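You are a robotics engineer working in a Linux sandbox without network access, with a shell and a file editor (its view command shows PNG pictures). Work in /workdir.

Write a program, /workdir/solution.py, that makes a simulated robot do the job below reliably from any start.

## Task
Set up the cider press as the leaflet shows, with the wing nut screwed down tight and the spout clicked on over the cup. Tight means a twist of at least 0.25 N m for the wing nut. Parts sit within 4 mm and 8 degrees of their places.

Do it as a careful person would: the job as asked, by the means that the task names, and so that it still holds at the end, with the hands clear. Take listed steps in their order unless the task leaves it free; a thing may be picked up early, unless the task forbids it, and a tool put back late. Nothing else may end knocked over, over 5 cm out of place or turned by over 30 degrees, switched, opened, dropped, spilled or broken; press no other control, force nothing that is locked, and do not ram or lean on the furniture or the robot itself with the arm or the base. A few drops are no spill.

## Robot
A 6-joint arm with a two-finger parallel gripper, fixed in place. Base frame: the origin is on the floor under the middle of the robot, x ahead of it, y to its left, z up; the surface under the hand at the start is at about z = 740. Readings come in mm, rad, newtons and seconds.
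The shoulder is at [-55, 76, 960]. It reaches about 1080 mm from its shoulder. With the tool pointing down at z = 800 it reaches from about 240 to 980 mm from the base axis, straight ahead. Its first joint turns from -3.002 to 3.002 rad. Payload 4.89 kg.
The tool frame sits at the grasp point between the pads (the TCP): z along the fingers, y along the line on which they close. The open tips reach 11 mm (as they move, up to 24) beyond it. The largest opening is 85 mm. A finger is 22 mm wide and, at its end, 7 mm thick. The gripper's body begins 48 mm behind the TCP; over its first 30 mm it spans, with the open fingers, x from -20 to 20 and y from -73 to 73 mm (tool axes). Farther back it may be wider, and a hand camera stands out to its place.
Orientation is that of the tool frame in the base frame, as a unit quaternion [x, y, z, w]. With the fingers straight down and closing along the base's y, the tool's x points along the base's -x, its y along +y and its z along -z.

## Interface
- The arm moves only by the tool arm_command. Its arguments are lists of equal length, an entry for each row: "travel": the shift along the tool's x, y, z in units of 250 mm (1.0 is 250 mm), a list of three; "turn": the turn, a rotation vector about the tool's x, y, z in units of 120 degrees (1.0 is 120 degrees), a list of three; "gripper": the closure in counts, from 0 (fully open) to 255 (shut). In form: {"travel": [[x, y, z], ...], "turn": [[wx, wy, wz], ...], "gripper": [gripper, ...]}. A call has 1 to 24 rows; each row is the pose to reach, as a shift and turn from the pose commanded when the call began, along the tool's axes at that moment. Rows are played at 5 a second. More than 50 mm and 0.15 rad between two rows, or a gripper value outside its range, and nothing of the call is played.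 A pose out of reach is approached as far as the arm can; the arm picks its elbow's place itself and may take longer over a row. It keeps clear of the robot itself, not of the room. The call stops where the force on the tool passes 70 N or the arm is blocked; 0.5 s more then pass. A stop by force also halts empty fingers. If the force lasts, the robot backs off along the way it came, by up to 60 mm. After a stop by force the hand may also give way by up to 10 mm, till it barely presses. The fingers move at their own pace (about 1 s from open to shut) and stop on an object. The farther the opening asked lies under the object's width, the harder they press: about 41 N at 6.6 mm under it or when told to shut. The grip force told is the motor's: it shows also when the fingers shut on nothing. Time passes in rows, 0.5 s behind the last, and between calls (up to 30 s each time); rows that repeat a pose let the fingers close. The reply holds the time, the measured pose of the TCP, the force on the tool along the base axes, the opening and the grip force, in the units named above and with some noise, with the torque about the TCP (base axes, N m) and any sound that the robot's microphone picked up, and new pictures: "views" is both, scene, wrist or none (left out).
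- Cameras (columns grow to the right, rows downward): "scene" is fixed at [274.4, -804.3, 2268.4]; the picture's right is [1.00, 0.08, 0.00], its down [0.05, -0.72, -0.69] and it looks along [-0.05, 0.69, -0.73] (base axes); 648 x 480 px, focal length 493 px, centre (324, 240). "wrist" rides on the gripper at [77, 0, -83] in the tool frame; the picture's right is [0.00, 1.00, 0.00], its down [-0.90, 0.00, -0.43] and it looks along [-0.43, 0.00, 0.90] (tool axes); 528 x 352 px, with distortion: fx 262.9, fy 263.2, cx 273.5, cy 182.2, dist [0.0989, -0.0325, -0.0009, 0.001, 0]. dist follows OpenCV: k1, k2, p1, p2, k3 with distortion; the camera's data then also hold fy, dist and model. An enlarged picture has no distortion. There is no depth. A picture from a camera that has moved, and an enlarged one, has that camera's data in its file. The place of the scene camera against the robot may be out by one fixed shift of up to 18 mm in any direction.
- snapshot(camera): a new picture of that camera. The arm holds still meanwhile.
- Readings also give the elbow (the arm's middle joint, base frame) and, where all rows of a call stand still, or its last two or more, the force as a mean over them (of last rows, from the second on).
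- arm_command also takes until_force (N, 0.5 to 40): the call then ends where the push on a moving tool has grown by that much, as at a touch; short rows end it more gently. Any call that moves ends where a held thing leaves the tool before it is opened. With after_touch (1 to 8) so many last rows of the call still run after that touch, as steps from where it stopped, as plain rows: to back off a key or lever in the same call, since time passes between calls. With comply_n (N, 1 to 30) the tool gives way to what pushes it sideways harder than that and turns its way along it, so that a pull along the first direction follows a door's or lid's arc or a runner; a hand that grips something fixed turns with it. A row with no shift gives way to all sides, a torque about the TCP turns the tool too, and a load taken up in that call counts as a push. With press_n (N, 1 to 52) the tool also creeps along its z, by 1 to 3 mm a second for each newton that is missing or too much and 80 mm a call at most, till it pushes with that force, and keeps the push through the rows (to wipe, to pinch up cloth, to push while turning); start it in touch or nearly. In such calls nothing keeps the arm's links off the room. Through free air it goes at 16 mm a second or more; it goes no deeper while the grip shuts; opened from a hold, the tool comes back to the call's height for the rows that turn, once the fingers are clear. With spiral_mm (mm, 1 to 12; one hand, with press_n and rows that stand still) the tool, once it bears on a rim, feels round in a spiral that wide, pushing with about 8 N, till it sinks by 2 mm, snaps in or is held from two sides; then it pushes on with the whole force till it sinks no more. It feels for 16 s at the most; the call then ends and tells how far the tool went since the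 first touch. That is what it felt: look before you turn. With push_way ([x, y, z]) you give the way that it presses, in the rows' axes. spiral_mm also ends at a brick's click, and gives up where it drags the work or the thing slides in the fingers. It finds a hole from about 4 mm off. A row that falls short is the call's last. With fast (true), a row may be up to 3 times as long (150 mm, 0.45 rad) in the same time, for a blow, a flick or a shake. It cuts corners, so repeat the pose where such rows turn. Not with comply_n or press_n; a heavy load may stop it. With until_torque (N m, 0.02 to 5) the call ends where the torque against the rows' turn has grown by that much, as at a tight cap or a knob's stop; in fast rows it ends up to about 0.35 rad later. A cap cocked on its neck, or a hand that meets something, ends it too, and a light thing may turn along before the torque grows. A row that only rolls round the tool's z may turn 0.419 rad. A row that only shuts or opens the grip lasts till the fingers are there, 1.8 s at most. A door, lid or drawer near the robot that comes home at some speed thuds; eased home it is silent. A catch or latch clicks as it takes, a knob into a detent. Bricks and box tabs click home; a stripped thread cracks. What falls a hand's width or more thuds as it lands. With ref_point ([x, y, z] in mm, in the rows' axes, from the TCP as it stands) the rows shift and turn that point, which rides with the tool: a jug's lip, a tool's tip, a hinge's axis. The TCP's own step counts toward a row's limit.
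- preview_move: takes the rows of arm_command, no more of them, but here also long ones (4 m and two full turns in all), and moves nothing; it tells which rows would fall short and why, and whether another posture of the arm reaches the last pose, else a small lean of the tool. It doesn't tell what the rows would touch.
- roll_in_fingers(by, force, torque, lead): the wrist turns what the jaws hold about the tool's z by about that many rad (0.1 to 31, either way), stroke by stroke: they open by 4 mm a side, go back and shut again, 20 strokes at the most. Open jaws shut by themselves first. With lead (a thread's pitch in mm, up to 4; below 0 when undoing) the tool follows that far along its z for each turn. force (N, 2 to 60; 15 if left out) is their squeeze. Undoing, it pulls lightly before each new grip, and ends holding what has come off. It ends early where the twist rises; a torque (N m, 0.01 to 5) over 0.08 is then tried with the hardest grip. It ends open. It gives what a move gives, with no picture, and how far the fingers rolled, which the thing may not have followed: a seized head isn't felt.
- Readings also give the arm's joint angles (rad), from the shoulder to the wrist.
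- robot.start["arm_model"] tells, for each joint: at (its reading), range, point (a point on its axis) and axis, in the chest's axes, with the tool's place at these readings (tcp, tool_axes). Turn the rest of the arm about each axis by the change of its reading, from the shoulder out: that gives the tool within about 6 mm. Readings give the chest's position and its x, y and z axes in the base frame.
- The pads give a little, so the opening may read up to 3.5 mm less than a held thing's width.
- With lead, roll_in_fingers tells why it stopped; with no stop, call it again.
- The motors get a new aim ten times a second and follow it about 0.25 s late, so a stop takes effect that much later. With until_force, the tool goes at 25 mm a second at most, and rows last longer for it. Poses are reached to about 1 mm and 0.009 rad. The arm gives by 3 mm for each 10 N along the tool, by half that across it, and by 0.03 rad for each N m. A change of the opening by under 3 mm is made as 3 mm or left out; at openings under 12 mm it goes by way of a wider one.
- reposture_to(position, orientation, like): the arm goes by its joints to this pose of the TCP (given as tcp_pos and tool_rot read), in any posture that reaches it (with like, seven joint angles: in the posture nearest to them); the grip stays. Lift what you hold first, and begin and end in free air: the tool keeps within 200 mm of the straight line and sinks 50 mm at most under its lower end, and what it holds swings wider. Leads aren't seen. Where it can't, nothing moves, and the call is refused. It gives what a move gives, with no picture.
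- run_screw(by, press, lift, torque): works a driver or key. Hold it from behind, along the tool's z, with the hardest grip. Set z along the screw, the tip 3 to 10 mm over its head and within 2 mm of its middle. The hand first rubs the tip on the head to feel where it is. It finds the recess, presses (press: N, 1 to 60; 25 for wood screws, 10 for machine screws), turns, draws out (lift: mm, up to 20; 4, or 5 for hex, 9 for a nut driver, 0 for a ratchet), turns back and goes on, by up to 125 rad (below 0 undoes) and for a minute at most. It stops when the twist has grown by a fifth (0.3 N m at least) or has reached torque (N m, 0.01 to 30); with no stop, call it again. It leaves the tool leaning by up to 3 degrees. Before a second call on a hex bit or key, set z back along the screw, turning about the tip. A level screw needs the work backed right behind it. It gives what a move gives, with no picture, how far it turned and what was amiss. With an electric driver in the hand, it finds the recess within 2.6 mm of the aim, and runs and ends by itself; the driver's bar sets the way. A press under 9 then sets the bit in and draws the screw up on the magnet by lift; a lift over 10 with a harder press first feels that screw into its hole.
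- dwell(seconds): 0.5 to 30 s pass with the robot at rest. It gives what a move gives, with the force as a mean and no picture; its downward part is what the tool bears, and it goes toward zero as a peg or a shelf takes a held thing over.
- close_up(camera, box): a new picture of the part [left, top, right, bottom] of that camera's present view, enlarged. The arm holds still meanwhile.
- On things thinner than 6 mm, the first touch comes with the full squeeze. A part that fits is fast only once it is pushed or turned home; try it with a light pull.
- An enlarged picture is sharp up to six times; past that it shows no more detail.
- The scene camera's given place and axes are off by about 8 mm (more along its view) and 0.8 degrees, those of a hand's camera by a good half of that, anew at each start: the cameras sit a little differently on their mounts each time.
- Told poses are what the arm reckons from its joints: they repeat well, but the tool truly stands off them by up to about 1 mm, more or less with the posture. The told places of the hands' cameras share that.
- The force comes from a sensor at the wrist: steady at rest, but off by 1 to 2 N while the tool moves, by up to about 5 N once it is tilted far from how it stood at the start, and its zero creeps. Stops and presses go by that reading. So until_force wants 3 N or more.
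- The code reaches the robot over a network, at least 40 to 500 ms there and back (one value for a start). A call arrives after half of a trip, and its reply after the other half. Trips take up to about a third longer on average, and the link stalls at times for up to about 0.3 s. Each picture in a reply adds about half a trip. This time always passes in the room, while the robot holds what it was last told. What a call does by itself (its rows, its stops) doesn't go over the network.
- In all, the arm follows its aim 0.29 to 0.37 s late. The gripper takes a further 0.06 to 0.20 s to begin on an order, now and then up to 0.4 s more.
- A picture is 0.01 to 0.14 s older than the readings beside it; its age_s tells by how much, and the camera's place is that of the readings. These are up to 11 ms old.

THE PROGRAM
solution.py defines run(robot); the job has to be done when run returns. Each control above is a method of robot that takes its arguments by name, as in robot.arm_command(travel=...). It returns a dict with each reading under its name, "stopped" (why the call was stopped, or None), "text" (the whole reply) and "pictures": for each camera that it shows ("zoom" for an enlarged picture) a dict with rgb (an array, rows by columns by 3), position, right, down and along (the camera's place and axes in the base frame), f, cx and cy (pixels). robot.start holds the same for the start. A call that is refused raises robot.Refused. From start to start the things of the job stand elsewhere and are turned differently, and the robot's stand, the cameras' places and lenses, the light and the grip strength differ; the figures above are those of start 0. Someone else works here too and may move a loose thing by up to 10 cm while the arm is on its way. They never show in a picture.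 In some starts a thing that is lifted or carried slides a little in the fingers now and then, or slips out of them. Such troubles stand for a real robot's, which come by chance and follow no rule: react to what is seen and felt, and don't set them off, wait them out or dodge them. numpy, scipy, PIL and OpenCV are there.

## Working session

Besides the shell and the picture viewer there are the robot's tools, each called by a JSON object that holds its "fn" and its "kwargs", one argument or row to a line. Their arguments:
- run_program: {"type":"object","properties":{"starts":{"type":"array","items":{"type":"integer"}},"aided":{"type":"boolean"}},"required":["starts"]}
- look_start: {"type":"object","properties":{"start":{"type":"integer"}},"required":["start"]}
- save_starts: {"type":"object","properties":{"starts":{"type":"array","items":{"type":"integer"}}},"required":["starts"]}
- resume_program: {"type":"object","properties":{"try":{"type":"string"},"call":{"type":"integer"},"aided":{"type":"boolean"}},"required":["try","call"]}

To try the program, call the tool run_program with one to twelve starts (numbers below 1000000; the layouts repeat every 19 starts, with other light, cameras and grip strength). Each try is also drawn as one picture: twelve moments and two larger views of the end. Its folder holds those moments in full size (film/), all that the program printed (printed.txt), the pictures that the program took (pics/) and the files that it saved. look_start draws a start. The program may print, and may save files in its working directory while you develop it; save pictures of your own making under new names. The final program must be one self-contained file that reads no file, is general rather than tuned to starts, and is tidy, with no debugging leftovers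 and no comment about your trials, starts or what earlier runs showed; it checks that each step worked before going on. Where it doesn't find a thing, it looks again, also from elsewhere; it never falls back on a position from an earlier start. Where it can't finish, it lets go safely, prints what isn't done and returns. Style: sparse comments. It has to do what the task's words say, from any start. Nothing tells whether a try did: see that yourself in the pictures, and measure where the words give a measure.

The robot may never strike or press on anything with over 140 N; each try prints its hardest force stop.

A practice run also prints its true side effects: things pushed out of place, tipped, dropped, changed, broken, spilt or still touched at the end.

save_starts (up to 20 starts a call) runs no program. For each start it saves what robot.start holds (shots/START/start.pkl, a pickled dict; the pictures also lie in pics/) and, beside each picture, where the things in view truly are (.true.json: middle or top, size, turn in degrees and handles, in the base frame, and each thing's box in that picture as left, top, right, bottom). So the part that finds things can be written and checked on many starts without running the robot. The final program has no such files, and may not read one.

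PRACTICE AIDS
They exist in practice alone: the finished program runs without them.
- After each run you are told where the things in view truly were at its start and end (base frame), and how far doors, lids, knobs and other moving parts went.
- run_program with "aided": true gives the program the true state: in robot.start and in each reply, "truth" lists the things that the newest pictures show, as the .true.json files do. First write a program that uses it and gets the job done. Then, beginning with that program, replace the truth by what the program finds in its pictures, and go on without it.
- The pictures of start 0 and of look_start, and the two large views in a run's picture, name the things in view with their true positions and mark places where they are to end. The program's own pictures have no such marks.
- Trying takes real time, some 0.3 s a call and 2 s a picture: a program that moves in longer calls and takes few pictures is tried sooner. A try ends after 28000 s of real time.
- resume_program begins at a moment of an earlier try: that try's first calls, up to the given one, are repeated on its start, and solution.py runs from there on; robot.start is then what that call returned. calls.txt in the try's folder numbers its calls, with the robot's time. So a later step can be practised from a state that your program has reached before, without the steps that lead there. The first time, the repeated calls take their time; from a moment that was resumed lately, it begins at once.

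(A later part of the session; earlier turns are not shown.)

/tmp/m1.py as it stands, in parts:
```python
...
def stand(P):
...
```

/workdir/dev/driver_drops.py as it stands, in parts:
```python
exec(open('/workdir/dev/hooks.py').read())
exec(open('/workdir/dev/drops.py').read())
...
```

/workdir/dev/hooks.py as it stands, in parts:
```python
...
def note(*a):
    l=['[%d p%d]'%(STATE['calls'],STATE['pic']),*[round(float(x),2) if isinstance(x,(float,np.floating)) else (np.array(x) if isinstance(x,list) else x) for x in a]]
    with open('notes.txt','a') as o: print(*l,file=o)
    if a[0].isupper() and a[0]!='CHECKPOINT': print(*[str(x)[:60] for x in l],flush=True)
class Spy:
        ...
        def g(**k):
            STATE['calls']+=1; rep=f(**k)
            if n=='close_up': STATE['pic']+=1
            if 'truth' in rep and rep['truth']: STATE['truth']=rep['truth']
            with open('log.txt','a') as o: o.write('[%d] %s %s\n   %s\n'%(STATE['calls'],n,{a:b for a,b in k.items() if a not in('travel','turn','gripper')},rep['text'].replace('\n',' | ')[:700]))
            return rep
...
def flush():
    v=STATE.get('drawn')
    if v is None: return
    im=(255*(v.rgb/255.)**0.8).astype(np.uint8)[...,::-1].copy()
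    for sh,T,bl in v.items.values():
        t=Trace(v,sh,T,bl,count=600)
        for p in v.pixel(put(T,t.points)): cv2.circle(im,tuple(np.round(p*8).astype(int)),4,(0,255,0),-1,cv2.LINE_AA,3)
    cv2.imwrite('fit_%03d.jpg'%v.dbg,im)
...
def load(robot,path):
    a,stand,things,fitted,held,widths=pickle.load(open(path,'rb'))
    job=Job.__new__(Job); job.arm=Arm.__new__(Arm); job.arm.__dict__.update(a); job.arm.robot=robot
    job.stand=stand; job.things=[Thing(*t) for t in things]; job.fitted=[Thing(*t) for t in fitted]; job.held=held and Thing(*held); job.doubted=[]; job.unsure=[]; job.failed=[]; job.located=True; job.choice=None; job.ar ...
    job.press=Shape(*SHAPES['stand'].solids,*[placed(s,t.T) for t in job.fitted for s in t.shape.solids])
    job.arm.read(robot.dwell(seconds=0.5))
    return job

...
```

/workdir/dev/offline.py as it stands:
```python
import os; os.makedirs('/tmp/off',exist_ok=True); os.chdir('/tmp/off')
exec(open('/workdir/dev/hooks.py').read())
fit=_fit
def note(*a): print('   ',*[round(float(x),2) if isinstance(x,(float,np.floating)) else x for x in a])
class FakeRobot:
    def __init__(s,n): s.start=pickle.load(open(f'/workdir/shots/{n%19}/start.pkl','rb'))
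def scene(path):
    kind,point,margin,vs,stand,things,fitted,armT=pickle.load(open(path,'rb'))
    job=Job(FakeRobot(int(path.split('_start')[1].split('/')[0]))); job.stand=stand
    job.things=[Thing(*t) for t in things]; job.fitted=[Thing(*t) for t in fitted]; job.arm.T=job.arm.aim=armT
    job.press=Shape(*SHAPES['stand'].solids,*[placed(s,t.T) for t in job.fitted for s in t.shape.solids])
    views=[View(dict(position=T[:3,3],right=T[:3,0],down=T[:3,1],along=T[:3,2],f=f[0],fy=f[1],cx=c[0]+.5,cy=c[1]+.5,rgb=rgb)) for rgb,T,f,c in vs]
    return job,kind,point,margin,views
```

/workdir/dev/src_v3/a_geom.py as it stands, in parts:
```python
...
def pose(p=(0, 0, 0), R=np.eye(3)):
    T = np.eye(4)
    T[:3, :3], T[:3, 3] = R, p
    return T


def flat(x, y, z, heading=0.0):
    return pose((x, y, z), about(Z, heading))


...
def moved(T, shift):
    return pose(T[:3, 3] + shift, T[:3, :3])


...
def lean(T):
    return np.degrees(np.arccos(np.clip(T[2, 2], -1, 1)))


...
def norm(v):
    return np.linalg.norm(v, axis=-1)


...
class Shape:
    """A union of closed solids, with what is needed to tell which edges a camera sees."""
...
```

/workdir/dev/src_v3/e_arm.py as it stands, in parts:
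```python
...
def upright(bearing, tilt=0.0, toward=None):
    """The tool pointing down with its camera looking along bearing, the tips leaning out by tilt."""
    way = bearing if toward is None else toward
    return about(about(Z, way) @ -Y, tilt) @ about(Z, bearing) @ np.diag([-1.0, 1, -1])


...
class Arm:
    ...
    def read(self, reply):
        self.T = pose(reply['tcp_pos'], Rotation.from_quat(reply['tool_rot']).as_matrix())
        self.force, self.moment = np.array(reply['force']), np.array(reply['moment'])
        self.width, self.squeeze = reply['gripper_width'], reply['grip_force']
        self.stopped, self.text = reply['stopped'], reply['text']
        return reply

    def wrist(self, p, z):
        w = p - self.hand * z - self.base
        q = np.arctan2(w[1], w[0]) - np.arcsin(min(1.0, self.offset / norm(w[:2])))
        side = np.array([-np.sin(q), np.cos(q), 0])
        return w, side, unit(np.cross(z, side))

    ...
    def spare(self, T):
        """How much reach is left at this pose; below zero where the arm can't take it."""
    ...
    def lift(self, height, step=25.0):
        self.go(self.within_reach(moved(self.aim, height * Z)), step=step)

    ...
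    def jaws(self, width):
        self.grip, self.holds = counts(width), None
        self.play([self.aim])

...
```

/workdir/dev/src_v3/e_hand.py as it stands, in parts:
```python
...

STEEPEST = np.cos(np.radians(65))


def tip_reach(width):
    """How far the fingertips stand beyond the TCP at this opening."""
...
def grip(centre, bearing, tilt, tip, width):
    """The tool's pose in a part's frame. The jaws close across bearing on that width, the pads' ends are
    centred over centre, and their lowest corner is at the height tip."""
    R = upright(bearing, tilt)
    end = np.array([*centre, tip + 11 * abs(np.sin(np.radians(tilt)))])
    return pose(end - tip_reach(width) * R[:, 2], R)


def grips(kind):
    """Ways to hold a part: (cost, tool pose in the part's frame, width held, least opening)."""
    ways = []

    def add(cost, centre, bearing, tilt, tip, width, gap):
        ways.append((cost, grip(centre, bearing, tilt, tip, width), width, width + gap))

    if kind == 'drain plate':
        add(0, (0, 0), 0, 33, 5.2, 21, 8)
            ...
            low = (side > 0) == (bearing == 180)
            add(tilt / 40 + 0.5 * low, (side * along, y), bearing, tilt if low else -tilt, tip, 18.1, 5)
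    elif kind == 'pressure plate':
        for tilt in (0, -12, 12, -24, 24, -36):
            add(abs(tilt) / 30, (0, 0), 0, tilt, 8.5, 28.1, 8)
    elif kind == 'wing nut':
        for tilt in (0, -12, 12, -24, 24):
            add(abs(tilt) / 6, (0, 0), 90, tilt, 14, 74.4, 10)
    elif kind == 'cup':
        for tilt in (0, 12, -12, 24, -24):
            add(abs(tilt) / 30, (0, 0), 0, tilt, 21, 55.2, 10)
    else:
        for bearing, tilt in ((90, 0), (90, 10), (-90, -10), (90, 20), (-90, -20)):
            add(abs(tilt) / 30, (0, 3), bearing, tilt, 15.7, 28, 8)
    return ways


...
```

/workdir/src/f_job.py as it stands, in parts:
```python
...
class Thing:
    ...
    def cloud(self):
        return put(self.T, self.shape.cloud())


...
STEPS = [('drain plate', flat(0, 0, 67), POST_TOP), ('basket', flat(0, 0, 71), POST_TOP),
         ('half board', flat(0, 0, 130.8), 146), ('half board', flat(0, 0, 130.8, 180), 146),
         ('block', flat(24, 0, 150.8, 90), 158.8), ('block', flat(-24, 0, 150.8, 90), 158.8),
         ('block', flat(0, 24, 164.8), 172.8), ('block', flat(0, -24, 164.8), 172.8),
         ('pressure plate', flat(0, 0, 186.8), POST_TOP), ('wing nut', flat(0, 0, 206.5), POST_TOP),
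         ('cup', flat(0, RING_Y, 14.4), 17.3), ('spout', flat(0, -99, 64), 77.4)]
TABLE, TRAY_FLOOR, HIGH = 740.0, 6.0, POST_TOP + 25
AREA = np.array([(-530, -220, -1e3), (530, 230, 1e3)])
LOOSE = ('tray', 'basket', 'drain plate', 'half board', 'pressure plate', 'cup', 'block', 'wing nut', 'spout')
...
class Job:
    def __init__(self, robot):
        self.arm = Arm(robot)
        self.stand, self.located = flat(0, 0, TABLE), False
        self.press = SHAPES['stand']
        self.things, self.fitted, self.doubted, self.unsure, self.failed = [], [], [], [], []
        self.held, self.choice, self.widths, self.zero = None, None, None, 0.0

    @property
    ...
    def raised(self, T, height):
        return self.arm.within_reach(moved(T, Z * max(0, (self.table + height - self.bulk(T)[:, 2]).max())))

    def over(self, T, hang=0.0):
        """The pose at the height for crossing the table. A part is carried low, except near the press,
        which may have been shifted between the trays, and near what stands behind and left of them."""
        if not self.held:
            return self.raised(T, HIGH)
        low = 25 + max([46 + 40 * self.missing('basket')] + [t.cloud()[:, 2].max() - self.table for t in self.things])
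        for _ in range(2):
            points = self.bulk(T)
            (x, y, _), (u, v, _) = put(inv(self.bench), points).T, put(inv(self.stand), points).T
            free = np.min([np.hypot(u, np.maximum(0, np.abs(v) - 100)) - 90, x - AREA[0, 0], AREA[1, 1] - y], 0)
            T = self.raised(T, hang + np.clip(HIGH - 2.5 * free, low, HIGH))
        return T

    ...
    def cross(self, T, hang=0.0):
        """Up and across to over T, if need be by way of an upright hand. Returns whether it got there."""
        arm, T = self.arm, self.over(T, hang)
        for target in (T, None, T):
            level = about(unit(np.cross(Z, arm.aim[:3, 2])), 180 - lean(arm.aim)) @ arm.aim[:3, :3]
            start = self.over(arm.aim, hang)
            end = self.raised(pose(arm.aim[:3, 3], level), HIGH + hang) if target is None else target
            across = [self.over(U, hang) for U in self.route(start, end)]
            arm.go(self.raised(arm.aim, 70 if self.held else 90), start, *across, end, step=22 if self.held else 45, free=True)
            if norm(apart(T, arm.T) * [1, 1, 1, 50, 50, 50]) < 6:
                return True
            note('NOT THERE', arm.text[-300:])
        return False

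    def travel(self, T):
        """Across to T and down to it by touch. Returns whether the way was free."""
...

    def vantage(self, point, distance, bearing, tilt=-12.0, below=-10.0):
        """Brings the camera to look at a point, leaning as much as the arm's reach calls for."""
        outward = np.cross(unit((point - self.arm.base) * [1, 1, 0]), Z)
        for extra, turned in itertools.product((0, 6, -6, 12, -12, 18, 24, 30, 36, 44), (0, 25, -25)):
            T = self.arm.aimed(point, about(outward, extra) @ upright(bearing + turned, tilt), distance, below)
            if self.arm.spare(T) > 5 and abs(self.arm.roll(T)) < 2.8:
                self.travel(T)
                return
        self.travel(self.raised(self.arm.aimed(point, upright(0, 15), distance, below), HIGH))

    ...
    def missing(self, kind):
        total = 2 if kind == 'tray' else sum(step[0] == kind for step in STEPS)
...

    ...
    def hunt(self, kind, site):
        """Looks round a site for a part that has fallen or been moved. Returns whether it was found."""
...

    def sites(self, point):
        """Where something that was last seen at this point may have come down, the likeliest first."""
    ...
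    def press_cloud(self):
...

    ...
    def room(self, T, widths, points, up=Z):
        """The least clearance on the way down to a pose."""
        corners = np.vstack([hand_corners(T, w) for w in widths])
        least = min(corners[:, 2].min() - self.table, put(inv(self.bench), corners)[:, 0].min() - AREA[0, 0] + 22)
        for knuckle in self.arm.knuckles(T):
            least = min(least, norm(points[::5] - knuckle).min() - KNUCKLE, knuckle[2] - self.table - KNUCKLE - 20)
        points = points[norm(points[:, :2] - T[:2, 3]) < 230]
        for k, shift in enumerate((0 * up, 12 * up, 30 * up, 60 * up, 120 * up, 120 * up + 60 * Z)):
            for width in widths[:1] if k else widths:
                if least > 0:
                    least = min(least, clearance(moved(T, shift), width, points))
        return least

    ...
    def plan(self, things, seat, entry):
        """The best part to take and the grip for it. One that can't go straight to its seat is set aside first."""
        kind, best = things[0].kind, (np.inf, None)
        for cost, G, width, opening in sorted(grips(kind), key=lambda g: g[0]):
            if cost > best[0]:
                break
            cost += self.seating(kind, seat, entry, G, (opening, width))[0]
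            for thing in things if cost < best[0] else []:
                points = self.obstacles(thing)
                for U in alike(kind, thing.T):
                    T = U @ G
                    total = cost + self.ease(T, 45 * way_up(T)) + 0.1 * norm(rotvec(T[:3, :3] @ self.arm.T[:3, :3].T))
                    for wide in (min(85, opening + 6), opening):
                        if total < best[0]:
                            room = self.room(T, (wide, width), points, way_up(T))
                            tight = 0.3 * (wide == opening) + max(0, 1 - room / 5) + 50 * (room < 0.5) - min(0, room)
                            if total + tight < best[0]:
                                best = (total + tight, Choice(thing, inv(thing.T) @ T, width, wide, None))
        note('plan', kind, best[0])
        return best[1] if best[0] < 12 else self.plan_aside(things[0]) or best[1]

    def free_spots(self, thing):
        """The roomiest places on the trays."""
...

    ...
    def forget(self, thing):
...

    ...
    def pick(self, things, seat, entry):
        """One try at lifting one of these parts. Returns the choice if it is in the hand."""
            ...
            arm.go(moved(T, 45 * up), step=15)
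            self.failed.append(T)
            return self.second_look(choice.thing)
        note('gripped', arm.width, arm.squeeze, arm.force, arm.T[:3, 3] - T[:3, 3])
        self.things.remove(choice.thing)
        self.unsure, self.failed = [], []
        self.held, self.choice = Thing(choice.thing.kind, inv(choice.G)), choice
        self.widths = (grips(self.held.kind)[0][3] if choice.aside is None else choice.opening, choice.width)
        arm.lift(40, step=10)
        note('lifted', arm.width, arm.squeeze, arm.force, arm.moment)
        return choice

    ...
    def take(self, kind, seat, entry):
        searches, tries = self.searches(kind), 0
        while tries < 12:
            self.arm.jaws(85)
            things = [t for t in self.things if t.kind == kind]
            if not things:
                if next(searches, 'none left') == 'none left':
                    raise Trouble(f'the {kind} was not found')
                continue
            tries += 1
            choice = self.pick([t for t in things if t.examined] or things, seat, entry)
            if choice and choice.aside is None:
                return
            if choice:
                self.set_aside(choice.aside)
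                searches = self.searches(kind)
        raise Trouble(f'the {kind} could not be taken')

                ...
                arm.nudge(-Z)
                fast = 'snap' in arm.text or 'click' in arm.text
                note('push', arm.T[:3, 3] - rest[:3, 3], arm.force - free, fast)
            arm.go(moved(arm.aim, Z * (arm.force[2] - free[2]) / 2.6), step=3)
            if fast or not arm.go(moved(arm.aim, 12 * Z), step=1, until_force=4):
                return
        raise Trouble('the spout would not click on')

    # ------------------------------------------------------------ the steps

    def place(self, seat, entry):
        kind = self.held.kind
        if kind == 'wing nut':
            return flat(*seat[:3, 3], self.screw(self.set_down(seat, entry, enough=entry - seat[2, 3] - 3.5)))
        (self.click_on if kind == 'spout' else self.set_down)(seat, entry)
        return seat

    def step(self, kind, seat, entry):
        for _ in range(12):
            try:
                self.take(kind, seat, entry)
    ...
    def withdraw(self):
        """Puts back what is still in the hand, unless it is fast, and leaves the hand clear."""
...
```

View /workdir/runs/041_start99/exam_129.jpg

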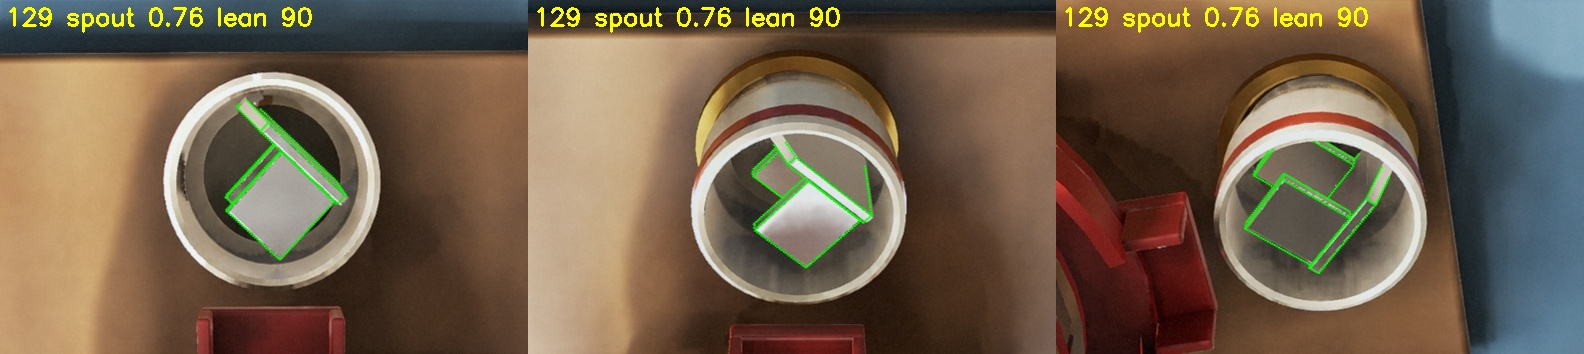

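```bash
cd /workdir; python3 - <<'E'
p='src/e_hand.py'; s=open(p).read()
s=s.replace("""        for tilt in (0, 12, -12, 24, -24):
            add(abs(tilt) / 30, (0, 0), 0, tilt, 21, 55.2, 10)""","""        for tilt in (0, 12, -12, 24, -24) if not to_pour else (POURING[0],):
            add(abs(tilt) / 30, (0, 0), 0, tilt, 21, 55.2, 10)""")
s=s.replace("def grips(kind):","def grips(kind, to_pour=False):")
s=s.replace("STEEPEST = np.cos(np.radians(65))\n","STEEPEST = np.cos(np.radians(65))\n# The tool's tilts that take the cup from upright to tipped out.\nPOURING = np.linspace(38, -88, 10)\n")
open(p,'w').write(s)
p='src/f_job.py'; s=open(p).read()
def rep(a,b):
    global s
    assert s.count(a)==1,a
    s=s.replace(a,b)
rep("""        self.held, self.choice, self.widths, self.zero = None, None, None, 0.0
""","""        self.held, self.choice, self.widths, self.zero, self.to_pour = None, None, None, 0.0, False
""")
rep("""        low = 25 + max([46 + 40 * self.missing('basket')] + [t.cloud()[:, 2].max() - self.table for t in self.things])
""","""        near = [put(t.T, t.shape.v)[:, 2].max() - self.table for t in self.things if norm((t.middle - T[:3, 3])[:2]) < 330]
        low = 20 + max(14, *near, 46 * any(map(self.missing, LOOSE)), 86 * self.missing('basket'))
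""")
rep("self.raised(arm.aim, 70 if self.held else 90), start","self.raised(arm.aim, 30 if self.held else 90), start")
rep("arm.lift(40, step=10)","arm.lift(20, step=8)")
rep("""    def vantage(self, point""","""    def slide_in(self, T):
        \"\"\"Brings a part to over its seat in front of the press: low, from the side and by touch.\"\"\"
        arm, points, T = self.arm, put(self.stand, self.press_cloud()), self.raised(T, 97)
        side = np.copysign(1, put(inv(self.stand), arm.aim[:3, 3])[0]) * self.stand[:3, 0]
        path = [moved(T, s * side) for s in range(200, -1, -20)]
        if all(arm.spare(U) > 0 and self.room(U, (arm.width,), points) > 3 for U in path) and self.travel(path[0]):
            if not arm.go(T, step=20, free=True, until_force=6):
                note('SLIDE STOPPED', arm.text)
                arm.go(path[0], step=20, free=True)

    def vantage(self, point""")
rep("sorted(grips(kind), key=lambda g: g[0])","sorted(grips(kind, self.to_pour), key=lambda g: g[0])")
rep("""            tries += 1
            choice = self.pick(""","""            tries += 1
            if self.in_cup(things[0]):
                self.empty_cup(things[0])
                searches = self.searches(kind)
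                continue
            choice = self.pick(""")
rep("""    # ------------------------------------------------------------ the steps

    def place(self, seat, entry):
        kind = self.held.kind
""","""    def in_cup(self, thing):
        return any(t.kind == 'cup' and norm(put(self.stand, t.middle) - thing.middle) < 20 for t in self.fitted)

    def pour(self):
        \"\"\"Tips the held cup out low over a tray.\"\"\"
        arm, options = self.arm, []
        for spot, bearing in itertools.product(self.free_spots(Thing('cup', arm.T)), range(0, 360, 15)):
            path = [self.over(pose(spot, upright(bearing, tilt)), 12) for tilt in POURING]
            sideways = abs(path[-1][:3, 2] @ arm.wrist(path[-1][:3, 3], path[-1][:3, 2])[1])
            if min(map(arm.spare, path)) > 10 and sideways < 0.7:
                options.append((max(norm(T[:3, 3] - spot) for T in path) + 30 * sideways, path))
        note('POUR', len(options), sorted(round(o[0]) for o in options)[:5])
        for _, path in sorted(options, key=lambda o: o[0])[:1]:
            if self.cross(path[0]):
                arm.go(*path, step=20)
                note('poured', arm.text)
                self.doubted.append(Thing('spout', flat(*arm.T[:2, 3], self.table)))
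                arm.go(*[T for T in path[::-1] if lean(T) > lean(arm.aim)], path[0], step=20)

    def empty_cup(self, thing):
        \"\"\"Takes the cup out again, tips out what has fallen into it and puts it back.\"\"\"
        self.forget(thing)
        cup, self.to_pour = self.fitted.pop(), True
        self.press = Shape(*self.press.solids[:-len(cup.shape.solids)])
        self.things.append(Thing('cup', self.stand @ cup.T))
        self.step(*STEPS[len(self.fitted)])
        self.to_pour = False
        self.hunt(thing.kind, [t for t in self.doubted if t.kind == thing.kind][-1].middle)

    # ------------------------------------------------------------ the steps

    def place(self, seat, entry):
        kind = self.held.kind
        if self.to_pour:
            self.pour()
        if kind in ('cup', 'spout'):
            self.slide_in(self.stand @ seat @ inv(self.held.T))
""")
open(p,'w').write(s)
p='dev/hooks.py'; s=open(p).read()
s=s.replace("job.located=True;","job.located=True; job.to_pour=False;")
open(p,'w').write(s)
E
cat > solution.py <<'E'
exec(open('/workdir/dev/hooks.py').read())
def run(robot):
    job=load(Spy(robot),'/workdir/runs/041_start99/slip636.pkl')
    try:
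        job.arm.jaws(85)
        job.doubted.append(Thing('spout',job.stand@flat(0,-102,250)))
        any(job.hunt('spout', site) for site in job.sites(job.doubted[-1].middle))
        for step in STEPS[11:]: job.step(*step)
        print('done'); job.withdraw()
    finally: flush()
E
```

```text
(no output)
```

{"fn": "resume_program", "kwargs": {
  "try": "041_start99",
  "call": 636
}}

```text
start 99: the program crashed; ended at 3016 s after 591 calls; force stops 0; side effects: none; picture: runs/042_start99/film.png
truly, at the start (base frame, mm): cider press stand middle [614.0, 317.0, 852.0], turned -45.0 degrees; drain plate middle [404.0, 413.0, 756.0], turned -41.0 degrees; apple pulp basket middle [385.0, 581.0, 783.0], turned -41.0 degrees; half board middle [818.0, 228.0, 760.0], turned -45.0 degrees; half board middle [914.0, 132.0, 760.0], turned -45.0 degrees; press block middle [689.0, 175.0, 757.0], turned -137.0 degrees; press block middle [703.0, 106.0, 757.0], turned -120.0 degrees; press block middle [817.0, -8.0, 757.0], turned 103.0 degrees; press block middle [792.0, 61.0, 757.0], turned 45.0 degrees; pressure plate middle [872.0, 45.0, 756.0], turned -45.0 degrees; cider cup middle [491.0, 504.0, 766.0], turned -41.0 degrees; wing nut middle [713.0, -34.0, 754.0], turned 4.0 degrees; juice spout middle [331.0, 490.0, 758.0], turned -180.0 degrees; painted tray middle [801.0, 115.0, 747.0], turned -45.0 degrees
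truly, at the end (base frame, mm): cider press stand middle [614.0, 317.0, 852.0], turned -45.0 degrees; drain plate middle [639.0, 341.0, 818.0], turned -35.0 degrees; apple pulp basket middle [639.0, 341.0, 849.0], turned -45.0 degrees; half board middle [660.0, 363.0, 885.0], turned -45.0 degrees; half board middle [618.0, 320.0, 885.0], turned 134.0 degrees; press block middle [623.0, 324.0, 916.0], turned -44.0 degrees; press block middle [655.0, 358.0, 916.0], turned -44.0 degrees; press block middle [622.0, 358.0, 902.0], turned 45.0 degrees; pressure plate middle [639.0, 341.0, 937.0], turned 46.0 degrees; cider cup middle [551.0, 254.0, 774.0], turned -82.0 degrees; wing nut middle [638.0, 341.0, 961.0], turned 140.0 degrees; juice spout middle [601.0, 339.0, 766.0], turned 110.0 degrees; painted tray middle [801.0, 115.0, 747.0], turned -45.0 degrees
truly, parts that move: radio tuning knob turns from 0 (shut) to 270 (open) degrees: 0 at the start, 0 to 0 on the way, 0 at the end; right buffet top drawer slides from 0 (shut) to 290 (open) mm: 0 at the start, 0 to 0 on the way, 0 at the end; radio volume knob turns from 0 (shut) to 270 (open) degrees: 0 at the start, 0 to 0 on the way, 0 at the end
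6]
[230 p78] EXAMINED spout [-539.    5.   16.] 92 0.46
[244 p84] EXAMINED spout [-546.   11.   25.] 91 0.48
[245 p84] PLAN ASIDE spout 5.0 2454 (np.float64(31.224980675254074), 23)
[255 p88] EXAMINED spout [-545.   24.   16.] 105 0.41
[269 p94] EXAMINED spout [-546.   13.   26.] 80 0.42
[293 p104] EXAMINED spout [-537.   50.    8.] 1 0.43
[307 p110] EXAMINED spout [ 278. -272.   25.] 170 0.46
[323 p116] VENTURE 5
[324 p116] PLAN ASIDE spout 8.08 2693 (np.float64(35.4), 59)
[334 p120] EXAMINED spout [ 315. -274.   13.] 169 0.45
[348 p126] EXAMINED spout [ 287. -268.   11.] 99 0.31
[355 p129] EXAMINED spout [ 194. -282.   11.] 174 0.36
[365 p133] PLAN ASIDE spout 0.56 2372 (np.float64(28.0), 0)
[367 p133] STOPPED clock: 2386.9
tcp_pos: [258.7, 713.1, 908.1]
tool_rot: [0.91
[380 p138] PLAN ASIDE spout 1.21 2372 (np.float64(28.0), 2)
[390 p142] EXAMINED spout [-542.    4.   11.] 5 0.3
[404 p148] EXAMINED spout [-539.  -29.   15.] 93 0.43
[440 p163] EXAMINED spout [-127.  -62.   41.] 170 0.38
[441 p163] VENTURE 7
[442 p163] PLAN ASIDE spout 5.33 1824 (np.float64(22.565204504538983), 23)
[452 p167] EXAMINED spout [-540.    5.   14.] 93 0.47
[466 p173] EXAMINED spout [-547.   12.   22.] 90 0.48
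[467 p173] PLAN ASIDE spout 5.31 2672 (np.float64(31.042739295822436), 23)
[477 p177] EXAMINED spout [-549.   20.   23.] 96 0.43
[491 p183] EXAMINED spout [-542.   43.   18.] 97 0.42
[511 p191] EXAMINED spout [-290. -270.   11.] 165 0.35
[519 p194] EXAMINED spout [ -96. -273.   13.] 163 0.31
[533 p200] EXAMINED spout [-152.  186.   26.] 89 0.28
[548 p206] EXAMINED spout [-540.  -42.   21.] 89 0.38
[563 p212] EXAMINED spout [-543.   42.   29.] 140 0.4
[564 p212] VENTURE 12
[565 p212] PLAN ASIDE spout 8.17 1943 (np.float64(28.0), 55)
[577 p216] EXAMINED spout [ 336. -274.   23.] 169 0.39
[591 p222] EXAMINED spout [ 234. -286.   12.] 174 0.33
Traceback (most recent call last):
  File "solution.py", line 8, in run
    for step in STEPS[11:]: job.step(*step)
                            ~~~~~~~~^^^^^^^
  File "/workdir/src/f_job.py", line 874, in step
    self.take(kind, seat, entry)
    ~~~~~~~~~^^^^^^^^^^^^^^^^^^^
  File "/workdir/src/f_job.py", line 650, in take
    raise Trouble(f'the {kind} could not be taken')
<run_path>.Trouble: the spout could not be taken
```

```bash
cd /workdir; grep -v '\] lower\|\] stand\|\] lugs' runs/042_start99/notes.txt | cut -c1-230 | head -60; grep -A1 '^\[367\]' runs/042_start99/log.txt | cut -c1-800
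```

```text
[8 p3] sightings spout 150 (0, -126, 34, 93, 0.66) (2, -125, 37, 177, 0.5) (-4, -116, 32, 75, 0.45) (0, -127, 35, 159, 0.44) (1, -123, 35, 0, 0.43) (-3, -121, 30, 90, 0.41)
[15 p6] sightings spout 47.56 (1, -126, 33, 91, 0.76) (-8, -116, 32, 91, 0.71) (-4, -119, 29, 88, 0.47) (4, -125, 28, 117, 0.44) (1, -119, 45, 171, 0.39) (0, -121, 39, 148, 0.39)
[15 p6] EXAMINED spout [   2. -126.   34.] 91 0.76
[17 p6] plan cup 1.2
[20 p7] refit cup 0.46 0.82 0.5 13.81 [ -0.72   1.96 -14.56]
[20 p7] plan cup 1.11
[23 p8] refit cup 0.36 0.8 0.32 13.76 [  0.72   5.8  -13.33]
[23 p8] refit cup 0.36 0.76 0.44 14.0 [  0.7    1.85 -13.22]
[28 p8] gripped 54.4 34.1 [-1.7  0.5  0.3] [ 0.29 -0.19  0.71]
[29 p8] lifted 54.4 33.8 [-2.3  0.1 -2. ] [ 0.08 -0.28 -0.22]
[29 p8] POUR 3 [325 329 330]
[33 p8] poured clock: 1454.1
tcp_pos: [435.3, 466.0, 1056.7]
tool_rot: [0.0, 0.719, 0.002, -0.695]
force: [-1.1, 3.1, 3.3]
moment: [0.01, -0.57, 0.34]
gripper_width: 54.4
grip_force: 34.1
joint angles: [0.471, 1.033, 0.0, 0.569, 0.07, 1.096, 0.016]
elbow: [382.0, 171.9, 1177.0]
joints allow a turn about the tool's z of: [2.967, -2.967]
chest position: [-0.0, -0.1, 960.2]
chest axes: [[1.0, 0.0, 0.0], [0.0, 1.0, 0.0], [0.0, 0.0, 1.0]]
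heard: thud
[39 p9] held [ 0.34 -0.52  0.7 ] [ 0.38 -0.49 -0.01] [0.61 0.6  0.62]
[40 p10] off [-0.43  0.59  0.24] [-0.12  0.43  0.18]
[49 p11] seated cup [-0.02 -0.22  0.55] [ 0.19 -0.27 -0.  ] 0.95
[55 p14] sightings spout 150 (-48, -82, 17, 28, 0.34) (-48, -82, 16, 138, 0.27) (-50, -92, 25, 124, 0.26) (-57, -90, 39, 113, 0.25) (-115, -96, 28, 19, 0.2)
[62 p17] sightings spout 47.56 (-73, -107, 35, 148, 0.28) (-85, -61, 16, 163, 0.2) (-38, -97, 17, 144, 0.19) (-45, -113, 32, 89, 0.2) (-77, -70, 22, 82, 0.18) (-63, -58, 28, 40, 0.16)
[62 p17] EXAMINED spout [ -74. -107.   35.] 148 0.28
[72 p21] found spout [-540.36  -60.24   12.1 ] 0.49
[73 p21] plan spout 135.59
[73 p21] PLAN ASIDE spout 0.56 2379 (np.float64(28.0), 0)
[76 p22] refit spout 0.31 0.36 5.45 0.27 [ 3.72  4.39 -0.09]
[83 p25] sightings spout 47.56 (-551, -21, 5, 126, 0.35)
[83 p25] EXAMINED spout [-551.  -22.    6.] 126 0.35
[90 p28] sightings spout 150 (-538, 48, 8, 1, 0.43)
[97 p31] sightings spout 47.56 (-537, 41, 15, 91, 0.47) (-541, 58, 27, 34, 0.31)
[97 p31] EXAMINED spout [-538.   41.   15.] 91 0.47
[98 p31] plan spout inf
[98 p31] PLAN ASIDE spout 5.25 1816 (np.float64(22.548592688973145), 27)
[103 p32] refit spout 0.27 0.18 90.94 15.78 [ -0.35  -0.39 -15.54]
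[110 p35] sightings spout 47.56 (-537, 39, 16, 91, 0.42)
[110 p35] EXAMINED spout [-537.   40.   17.] 91 0.42
[117 p38] sightings spout 150 (-540, -69, 10, 97, 0.43) (-537, 142, 8, 1, 0.31) (-536, 129, 28, 89, 0.24)
[124 p41] sightings spout 47.56
[132 p44] sightings spout 150 (-54, -80, 24, 144, 0.31) (-51, -81, 14, 144, 0.26) (-113, -107, 21, 19, 0.24) (-86, -64, 29, 14, 0.23) (-85, -69, 25, 29, 0.19)
[140 p47] sightings spout 150 (-273, -261, 30, 160, 0.42) (-128, -260, 17, 82, 0.36) (-267, -262, 26, 138, 0.32) (-50, -83, 20, 165, 0.22) (-87, -49, 23, 4, 0.21)
[147 p50] sightings spout 47.56 (-231, -269, 29, 168, 0.35) (-227, -270, 30, 145, 0.27) (-222, -271, 17, 168, 0.21) (-242, -272, 22, 108, 0.22) (-262, -261, 52, 79, 0.09)
[147 p50] EXAMINED spout [-232. -269.   30.] 168 0.35
[155 p53] sightings spout 47.56 (-59, -273, 13, 165, 0.29) (-88, -269, 9, 145, 0.27) (-67, -270, 19, 87, 0.23) (-103, -268, 12, 86, 0.12)
[155 p53] EXAMINED spout [ -59. -274.   13.] 165 0.29
[163 p56] sightings spout 150 (-146, 185, 11, 85, 0.44) (-136, 177, 26, 131, 0.39) (-149, 185, 14, 154, 0.29) (-85, -30, 26, 91, 0.22)
[169 p59] sightings spout 47.56 (-152, 185, 24, 88, 0.29) (-142, 189, 16, 88, 0.19) (-142, 174, 26, 113, 0.14)
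[169 p59] EXAMINED spout [-152.  186.   25.] 88 0.29
[177 p62] sightings spout 150 (-535, -66, 33, 21, 0.4) (-539, -63, 19, 9, 0.34) (-540, -59, 12, 4, 0.32) (-540, -61, 16, 37, 0.26)
[184 p65] sightings spout 47.56 (-536, -32, 11, 92, 0.43) (-544, -27, 6, 129, 0.36)
[184 p65] EXAMINED spout [-536.  -33.   12.] 92 0.43
[191 p68] sightings spout 47.56 (-537, -49, 10, 10, 0.42) (-541, -77, 12, 95, 0.35) (-541, -123, 16, 175, 0.33) (-540, -75, 10, 163, 0.25)
[191 p68] EXAMINED spout [-538.  -50.   10.] 10 0.42
[367] arm_command {'until_force': 10}
   clock: 2386.9 | tcp_pos: [258.7, 713.1, 908.1] | tool_rot: [0.911, -0.373, -0.161, -0.072] | force: [-1.4, -0.1, 2.0] | moment: [-0.14, -0.2, -0.03] | gripper_width: 84.8 | grip_force: 0.3 | joint angles: [1.004, 0.606, 0.0, 1.45, 2.143, 1.227, -1.344] | elbow: [184.0, 207.8, 1309.0] | joints allow a turn about the tool's z of: [4.363, -1.571] | chest position: [-0.0, -0.2, 960.2] | chest axes: [[1.0, 0.0, 0.0], [0.0, 1.0, 0.0001], [0.0, -0.0001, 1.0]] | stopped in row 6: the force on the tool changed by as much as was asked; the commanded pose now lies on the row's line, as far along as the tool got
```

View /workdir/runs/042_start99/film.png

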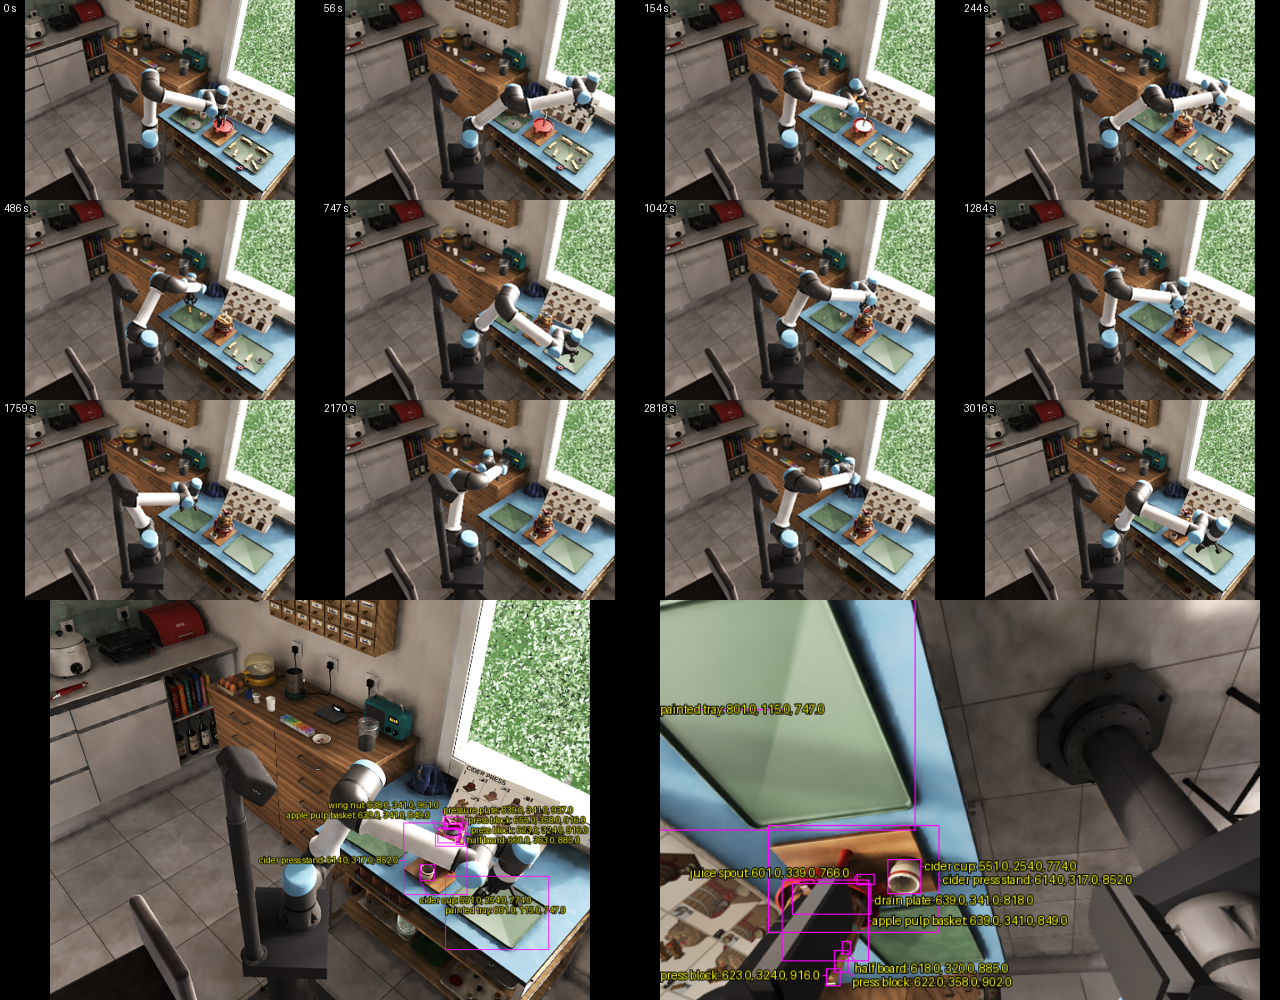

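```bash
cd /workdir; cat > /tmp/t3.py <<'E'
exec(open('/workdir/dev/offline.py').read())
def note(*a): pass
class R(FakeRobot):
    def dwell(s,seconds): return s.start
seen=set()
for f in sorted(glob.glob('/workdir/runs/0[34]*/s11.pkl'))[::-1]:
    n=int(f.split('_start')[1].split('/')[0])
    if n%19 in seen: continue
    seen.add(n%19)
    job=load(R(n),f); arm=job.arm; job.things=[t for t in job.things if t.kind=='tray']
    out=[]
    for sign in (1,-1):
        G=grip((0,0),0,38*sign,21,55.2); job.held=Thing('cup',inv(G)); arm.width=55
        job.missing=lambda k:0
        opts=[]
        for t,x,y,bearing in itertools.product(job.things,(-50,50),(-40,50),range(0,360,20)):
            spot=put(t.T,[x,y,6])
            end=job.over(pose(spot,upright(bearing,-82*sign)))
            sw=abs(end[:3,2]@arm.wrist(end[:3,3],end[:3,2])[1])
            if arm.spare(end)<10 or sw>0.7: continue
            path=[job.over(pose(spot,upright(bearing,a*sign))) for a in np.linspace(38,-82,7)]
            if min(map(arm.spare,path))>10: opts.append((round(max(norm(T[:3,3]-spot) for T in path)),round(sw,1),put(inv(job.stand),spot)[:2].astype(int).tolist(),bearing))
        out.append((len(opts),min(opts) if opts else None))
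    print(n%19,str(out).replace('np.float64',''))
E
python3 /tmp/t3.py
```

```text
4 [(16, (133, (0.7), [-239, -105], 100)), (14, (158, (0.0), [-245, -15], 40))]
3 [(4, (174, (0.7), [-226, -94], 80)), (12, (158, (0.1), [-326, -4], 40))]
1 [(12, (147, (0.5), [-249, -112], 80)), (14, (158, (0.1), [-348, -100], 40))]
0 [(12, (182, (0.5), [-227, -92], 80)), (15, (158, (0.0), [-228, -2], 40))]
18 [(19, (179, (0.6), [-226, -95], 80)), (14, (157, (0.7), [-226, -95], 0))]
17 [(19, (183, (0.6), [-227, -92], 80)), (15, (157, (0.7), [-227, -92], 0))]
16 [(18, (150, (0.7), [-227, -92], 100)), (20, (157, (0.7), [322, -95], 20))]
8 [(21, (221, (0.5), [-326, -91], 0)), (15, (158, (0.1), [-327, -1], 40))]
7 [(18, (153, (0.7), [-226, -92], 100)), (20, (157, (0.7), [322, -90], 20))]
6 [(20, (218, (0.4), [-328, -90], 0)), (12, (157, (0.7), [-228, -90], 0))]
5 [(18, (148, (0.7), [-228, -118], 80)), (7, (158, (0.1), [-229, -28], 20))]
2 [(3, (219, (0.6), [-327, -93], 0)), (15, (158, (0.0), [-227, -2], 40))]
15 [(3, (147, (0.7), [-227, -95], 100)), (15, (157, (0.7), [-327, -95], 80))]
14 [(15, (161, (0.5), [-238, -116], 80)), (14, (158, (0.1), [-338, -110], 40))]
12 [(0, None), (9, (158, (0.1), [-369, -33], 60))]
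13 [(0, None), (7, (158, (0.1), [-227, -95], 40))]
11 [(13, (182, (0.6), [-227, -92], 80)), (14, (158, (0.1), [-328, -2], 40))]
10 [(3, (149, (0.7), [-227, -94], 100)), (16, (158, (0.1), [-227, -94], 40))]
9 [(8, (150, (0.7), [-227, -92], 100)), (20, (158, (0.1), [-227, -92], 40))]
```

```bash
cd /workdir; python3 - <<'E'
p='src/e_hand.py'; s=open(p).read()
def rep(a,b):
    global s
    assert s.count(a)==1,a
    s=s.replace(a,b)
rep("""    elif kind == 'cup':
        for tilt in (0, 12, -12, 24, -24) if not to_pour else (POURING[0],):
""","""    elif kind == 'cup' and to_pour:
        add(0, (-7, 0), 0, POURING[0], 17, 55.2, 10)
    elif kind == 'cup':
        for tilt in (0, 12, -12, 24, -24):
""")
rep("np.linspace(38, -88, 10)","np.linspace(-54, 72, 10)")
open(p,'w').write(s)
p='src/f_job.py'; s=open(p).read()
a=s.index("    def pour(self):"); b=s.index("    def empty_cup")
s=s[:a]+'''    def pour(self):
        """Tips the held cup out as low over a tray as the arm allows."""
        arm, options = self.arm, []
        spots = [put(t.T, [0, y, TRAY_FLOOR]) for t in self.things if t.kind == 'tray' for y in (-40, 0, 40)]
        for spot, bearing in itertools.product(spots, range(-45, 100, 15)):
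            path = [self.over(pose(spot, upright(bearing, tilt))) for tilt in POURING]
            sideways = abs(path[-1][:3, 2] @ arm.wrist(path[-1][:3, 3], path[-1][:3, 2])[1])
            if min(map(arm.spare, path)) > 10 and sideways < 0.7:
                options.append((max(norm(T[:3, 3] - spot) for T in path), path))
        note('POUR', len(options), sorted(round(o[0]) for o in options)[:5])
        for _, path in sorted(options, key=lambda o: o[0])[:1]:
            if self.cross(path[0]):
                arm.go(*path, *path[-1:] * 4, *path[::-1], step=20)
                note('poured', arm.text)
                self.doubted.append(Thing('spout', flat(*path[-1][:2, 3], self.table)))

'''+s[b:]
rep("""        least = min(corners[:, 2].min() - self.table, put(inv(self.bench), corners)[:, 0].min() - AREA[0, 0] + 22)
""","""        leftmost = put(inv(self.bench), np.vstack([corners, corners + 120 * up]))[:, 0].min()
        least = min(corners[:, 2].min() - self.table, leftmost - AREA[0, 0] + 22)
""")
open(p,'w').write(s)
E
cat > /tmp/t3.py <<'E'
exec(open('/workdir/dev/offline.py').read())
class R(FakeRobot):
    def dwell(s,seconds): return s.start
seen=set()
for f in sorted(glob.glob('/workdir/runs/0[34]*/s11.pkl'))[::-1]:
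    n=int(f.split('_start')[1].split('/')[0])
    if n%19 in seen: continue
    seen.add(n%19)
    job=load(R(n),f); arm=job.arm; job.things=[t for t in job.things if t.kind=='tray']
    cup=job.fitted.pop(); job.to_pour=True; t=Thing('cup',job.stand@cup.T); job.things.append(t)
    c=job.plan([t],*STEPS[10][1:])
    job.things.remove(t); job.held=Thing('cup',inv(c.G)); arm.width=55; job.cross=lambda T:False
    job.pour()
E
python3 /tmp/t3.py | paste - - | cut -c1-150
```

```text
    plan cup 0.3	    POUR 13 [141, 141, 144, 144, 145]
    plan cup 0.3	    POUR 8 [144, 145, 145, 145, 165]
    plan cup 0.3	    POUR 12 [142, 143, 143, 145, 145]
    plan cup 0.3	    POUR 10 [141, 142, 144, 145, 145]
    plan cup 0.3	    POUR 10 [144, 144, 145, 165, 165]
    plan cup 0.3	    POUR 10 [144, 144, 145, 165, 165]
    plan cup 0.3	    POUR 13 [141, 141, 144, 145, 145]
    plan cup 0.3	    POUR 9 [143, 143, 165, 165, 165]
    plan cup 0.3	    POUR 13 [141, 141, 144, 145, 145]
    plan cup 0.3	    POUR 5 [144, 165, 165, 165, 165]
    plan cup 0.3	    POUR 10 [145, 145, 145, 162, 165]
    plan cup 0.3	    POUR 6 [142, 142, 144, 145, 145]
    plan cup 0.3	    POUR 5 [141, 142, 144, 145, 145]
    plan cup 0.3	    POUR 12 [143, 143, 143, 145, 145]
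    plan cup 0.3	    POUR 0 []
    plan cup 0.3	    POUR 2 [141, 144]
    plan cup 0.3	    POUR 12 [143, 143, 143, 145, 145]
    plan cup 0.3	    POUR 5 [141, 142, 144, 145, 145]
    plan cup 0.3	    POUR 11 [141, 142, 144, 145, 145]
```

```bash
cd /workdir; ls; ls src dev; wc -l src/*.py; cat solution.py
```

```text
dev
pics
runs
shots
solution.py
src
start0
dev:
__pycache__
build.py
cam.py
common.py
driver.py
driver_drops.py
drops.py
fallback1.py
fallback2.py
fallback3.py
heldstats.py
hooks.py
lib0.py
measure.py
offline.py
sheet.py
slips.py
src_v1
src_v2
src_v3
stats.py

src:
a_geom.py
b_parts.py
c_view.py
d_fit.py
e_arm.py
e_hand.py
f_job.py
  208 src/a_geom.py
   60 src/b_parts.py
  127 src/c_view.py
  176 src/d_fit.py
  197 src/e_arm.py
  147 src/e_hand.py
  921 src/f_job.py
 1836 total
exec(open('/workdir/dev/hooks.py').read())
def run(robot):
    job=load(Spy(robot),'/workdir/runs/041_start99/slip636.pkl')
    try:
        job.arm.jaws(85)
        job.doubted.append(Thing('spout',job.stand@flat(0,-102,250)))
        any(job.hunt('spout', site) for site in job.sites(job.doubted[-1].middle))
        for step in STEPS[11:]: job.step(*step)
        print('done'); job.withdraw()
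    finally: flush()
```

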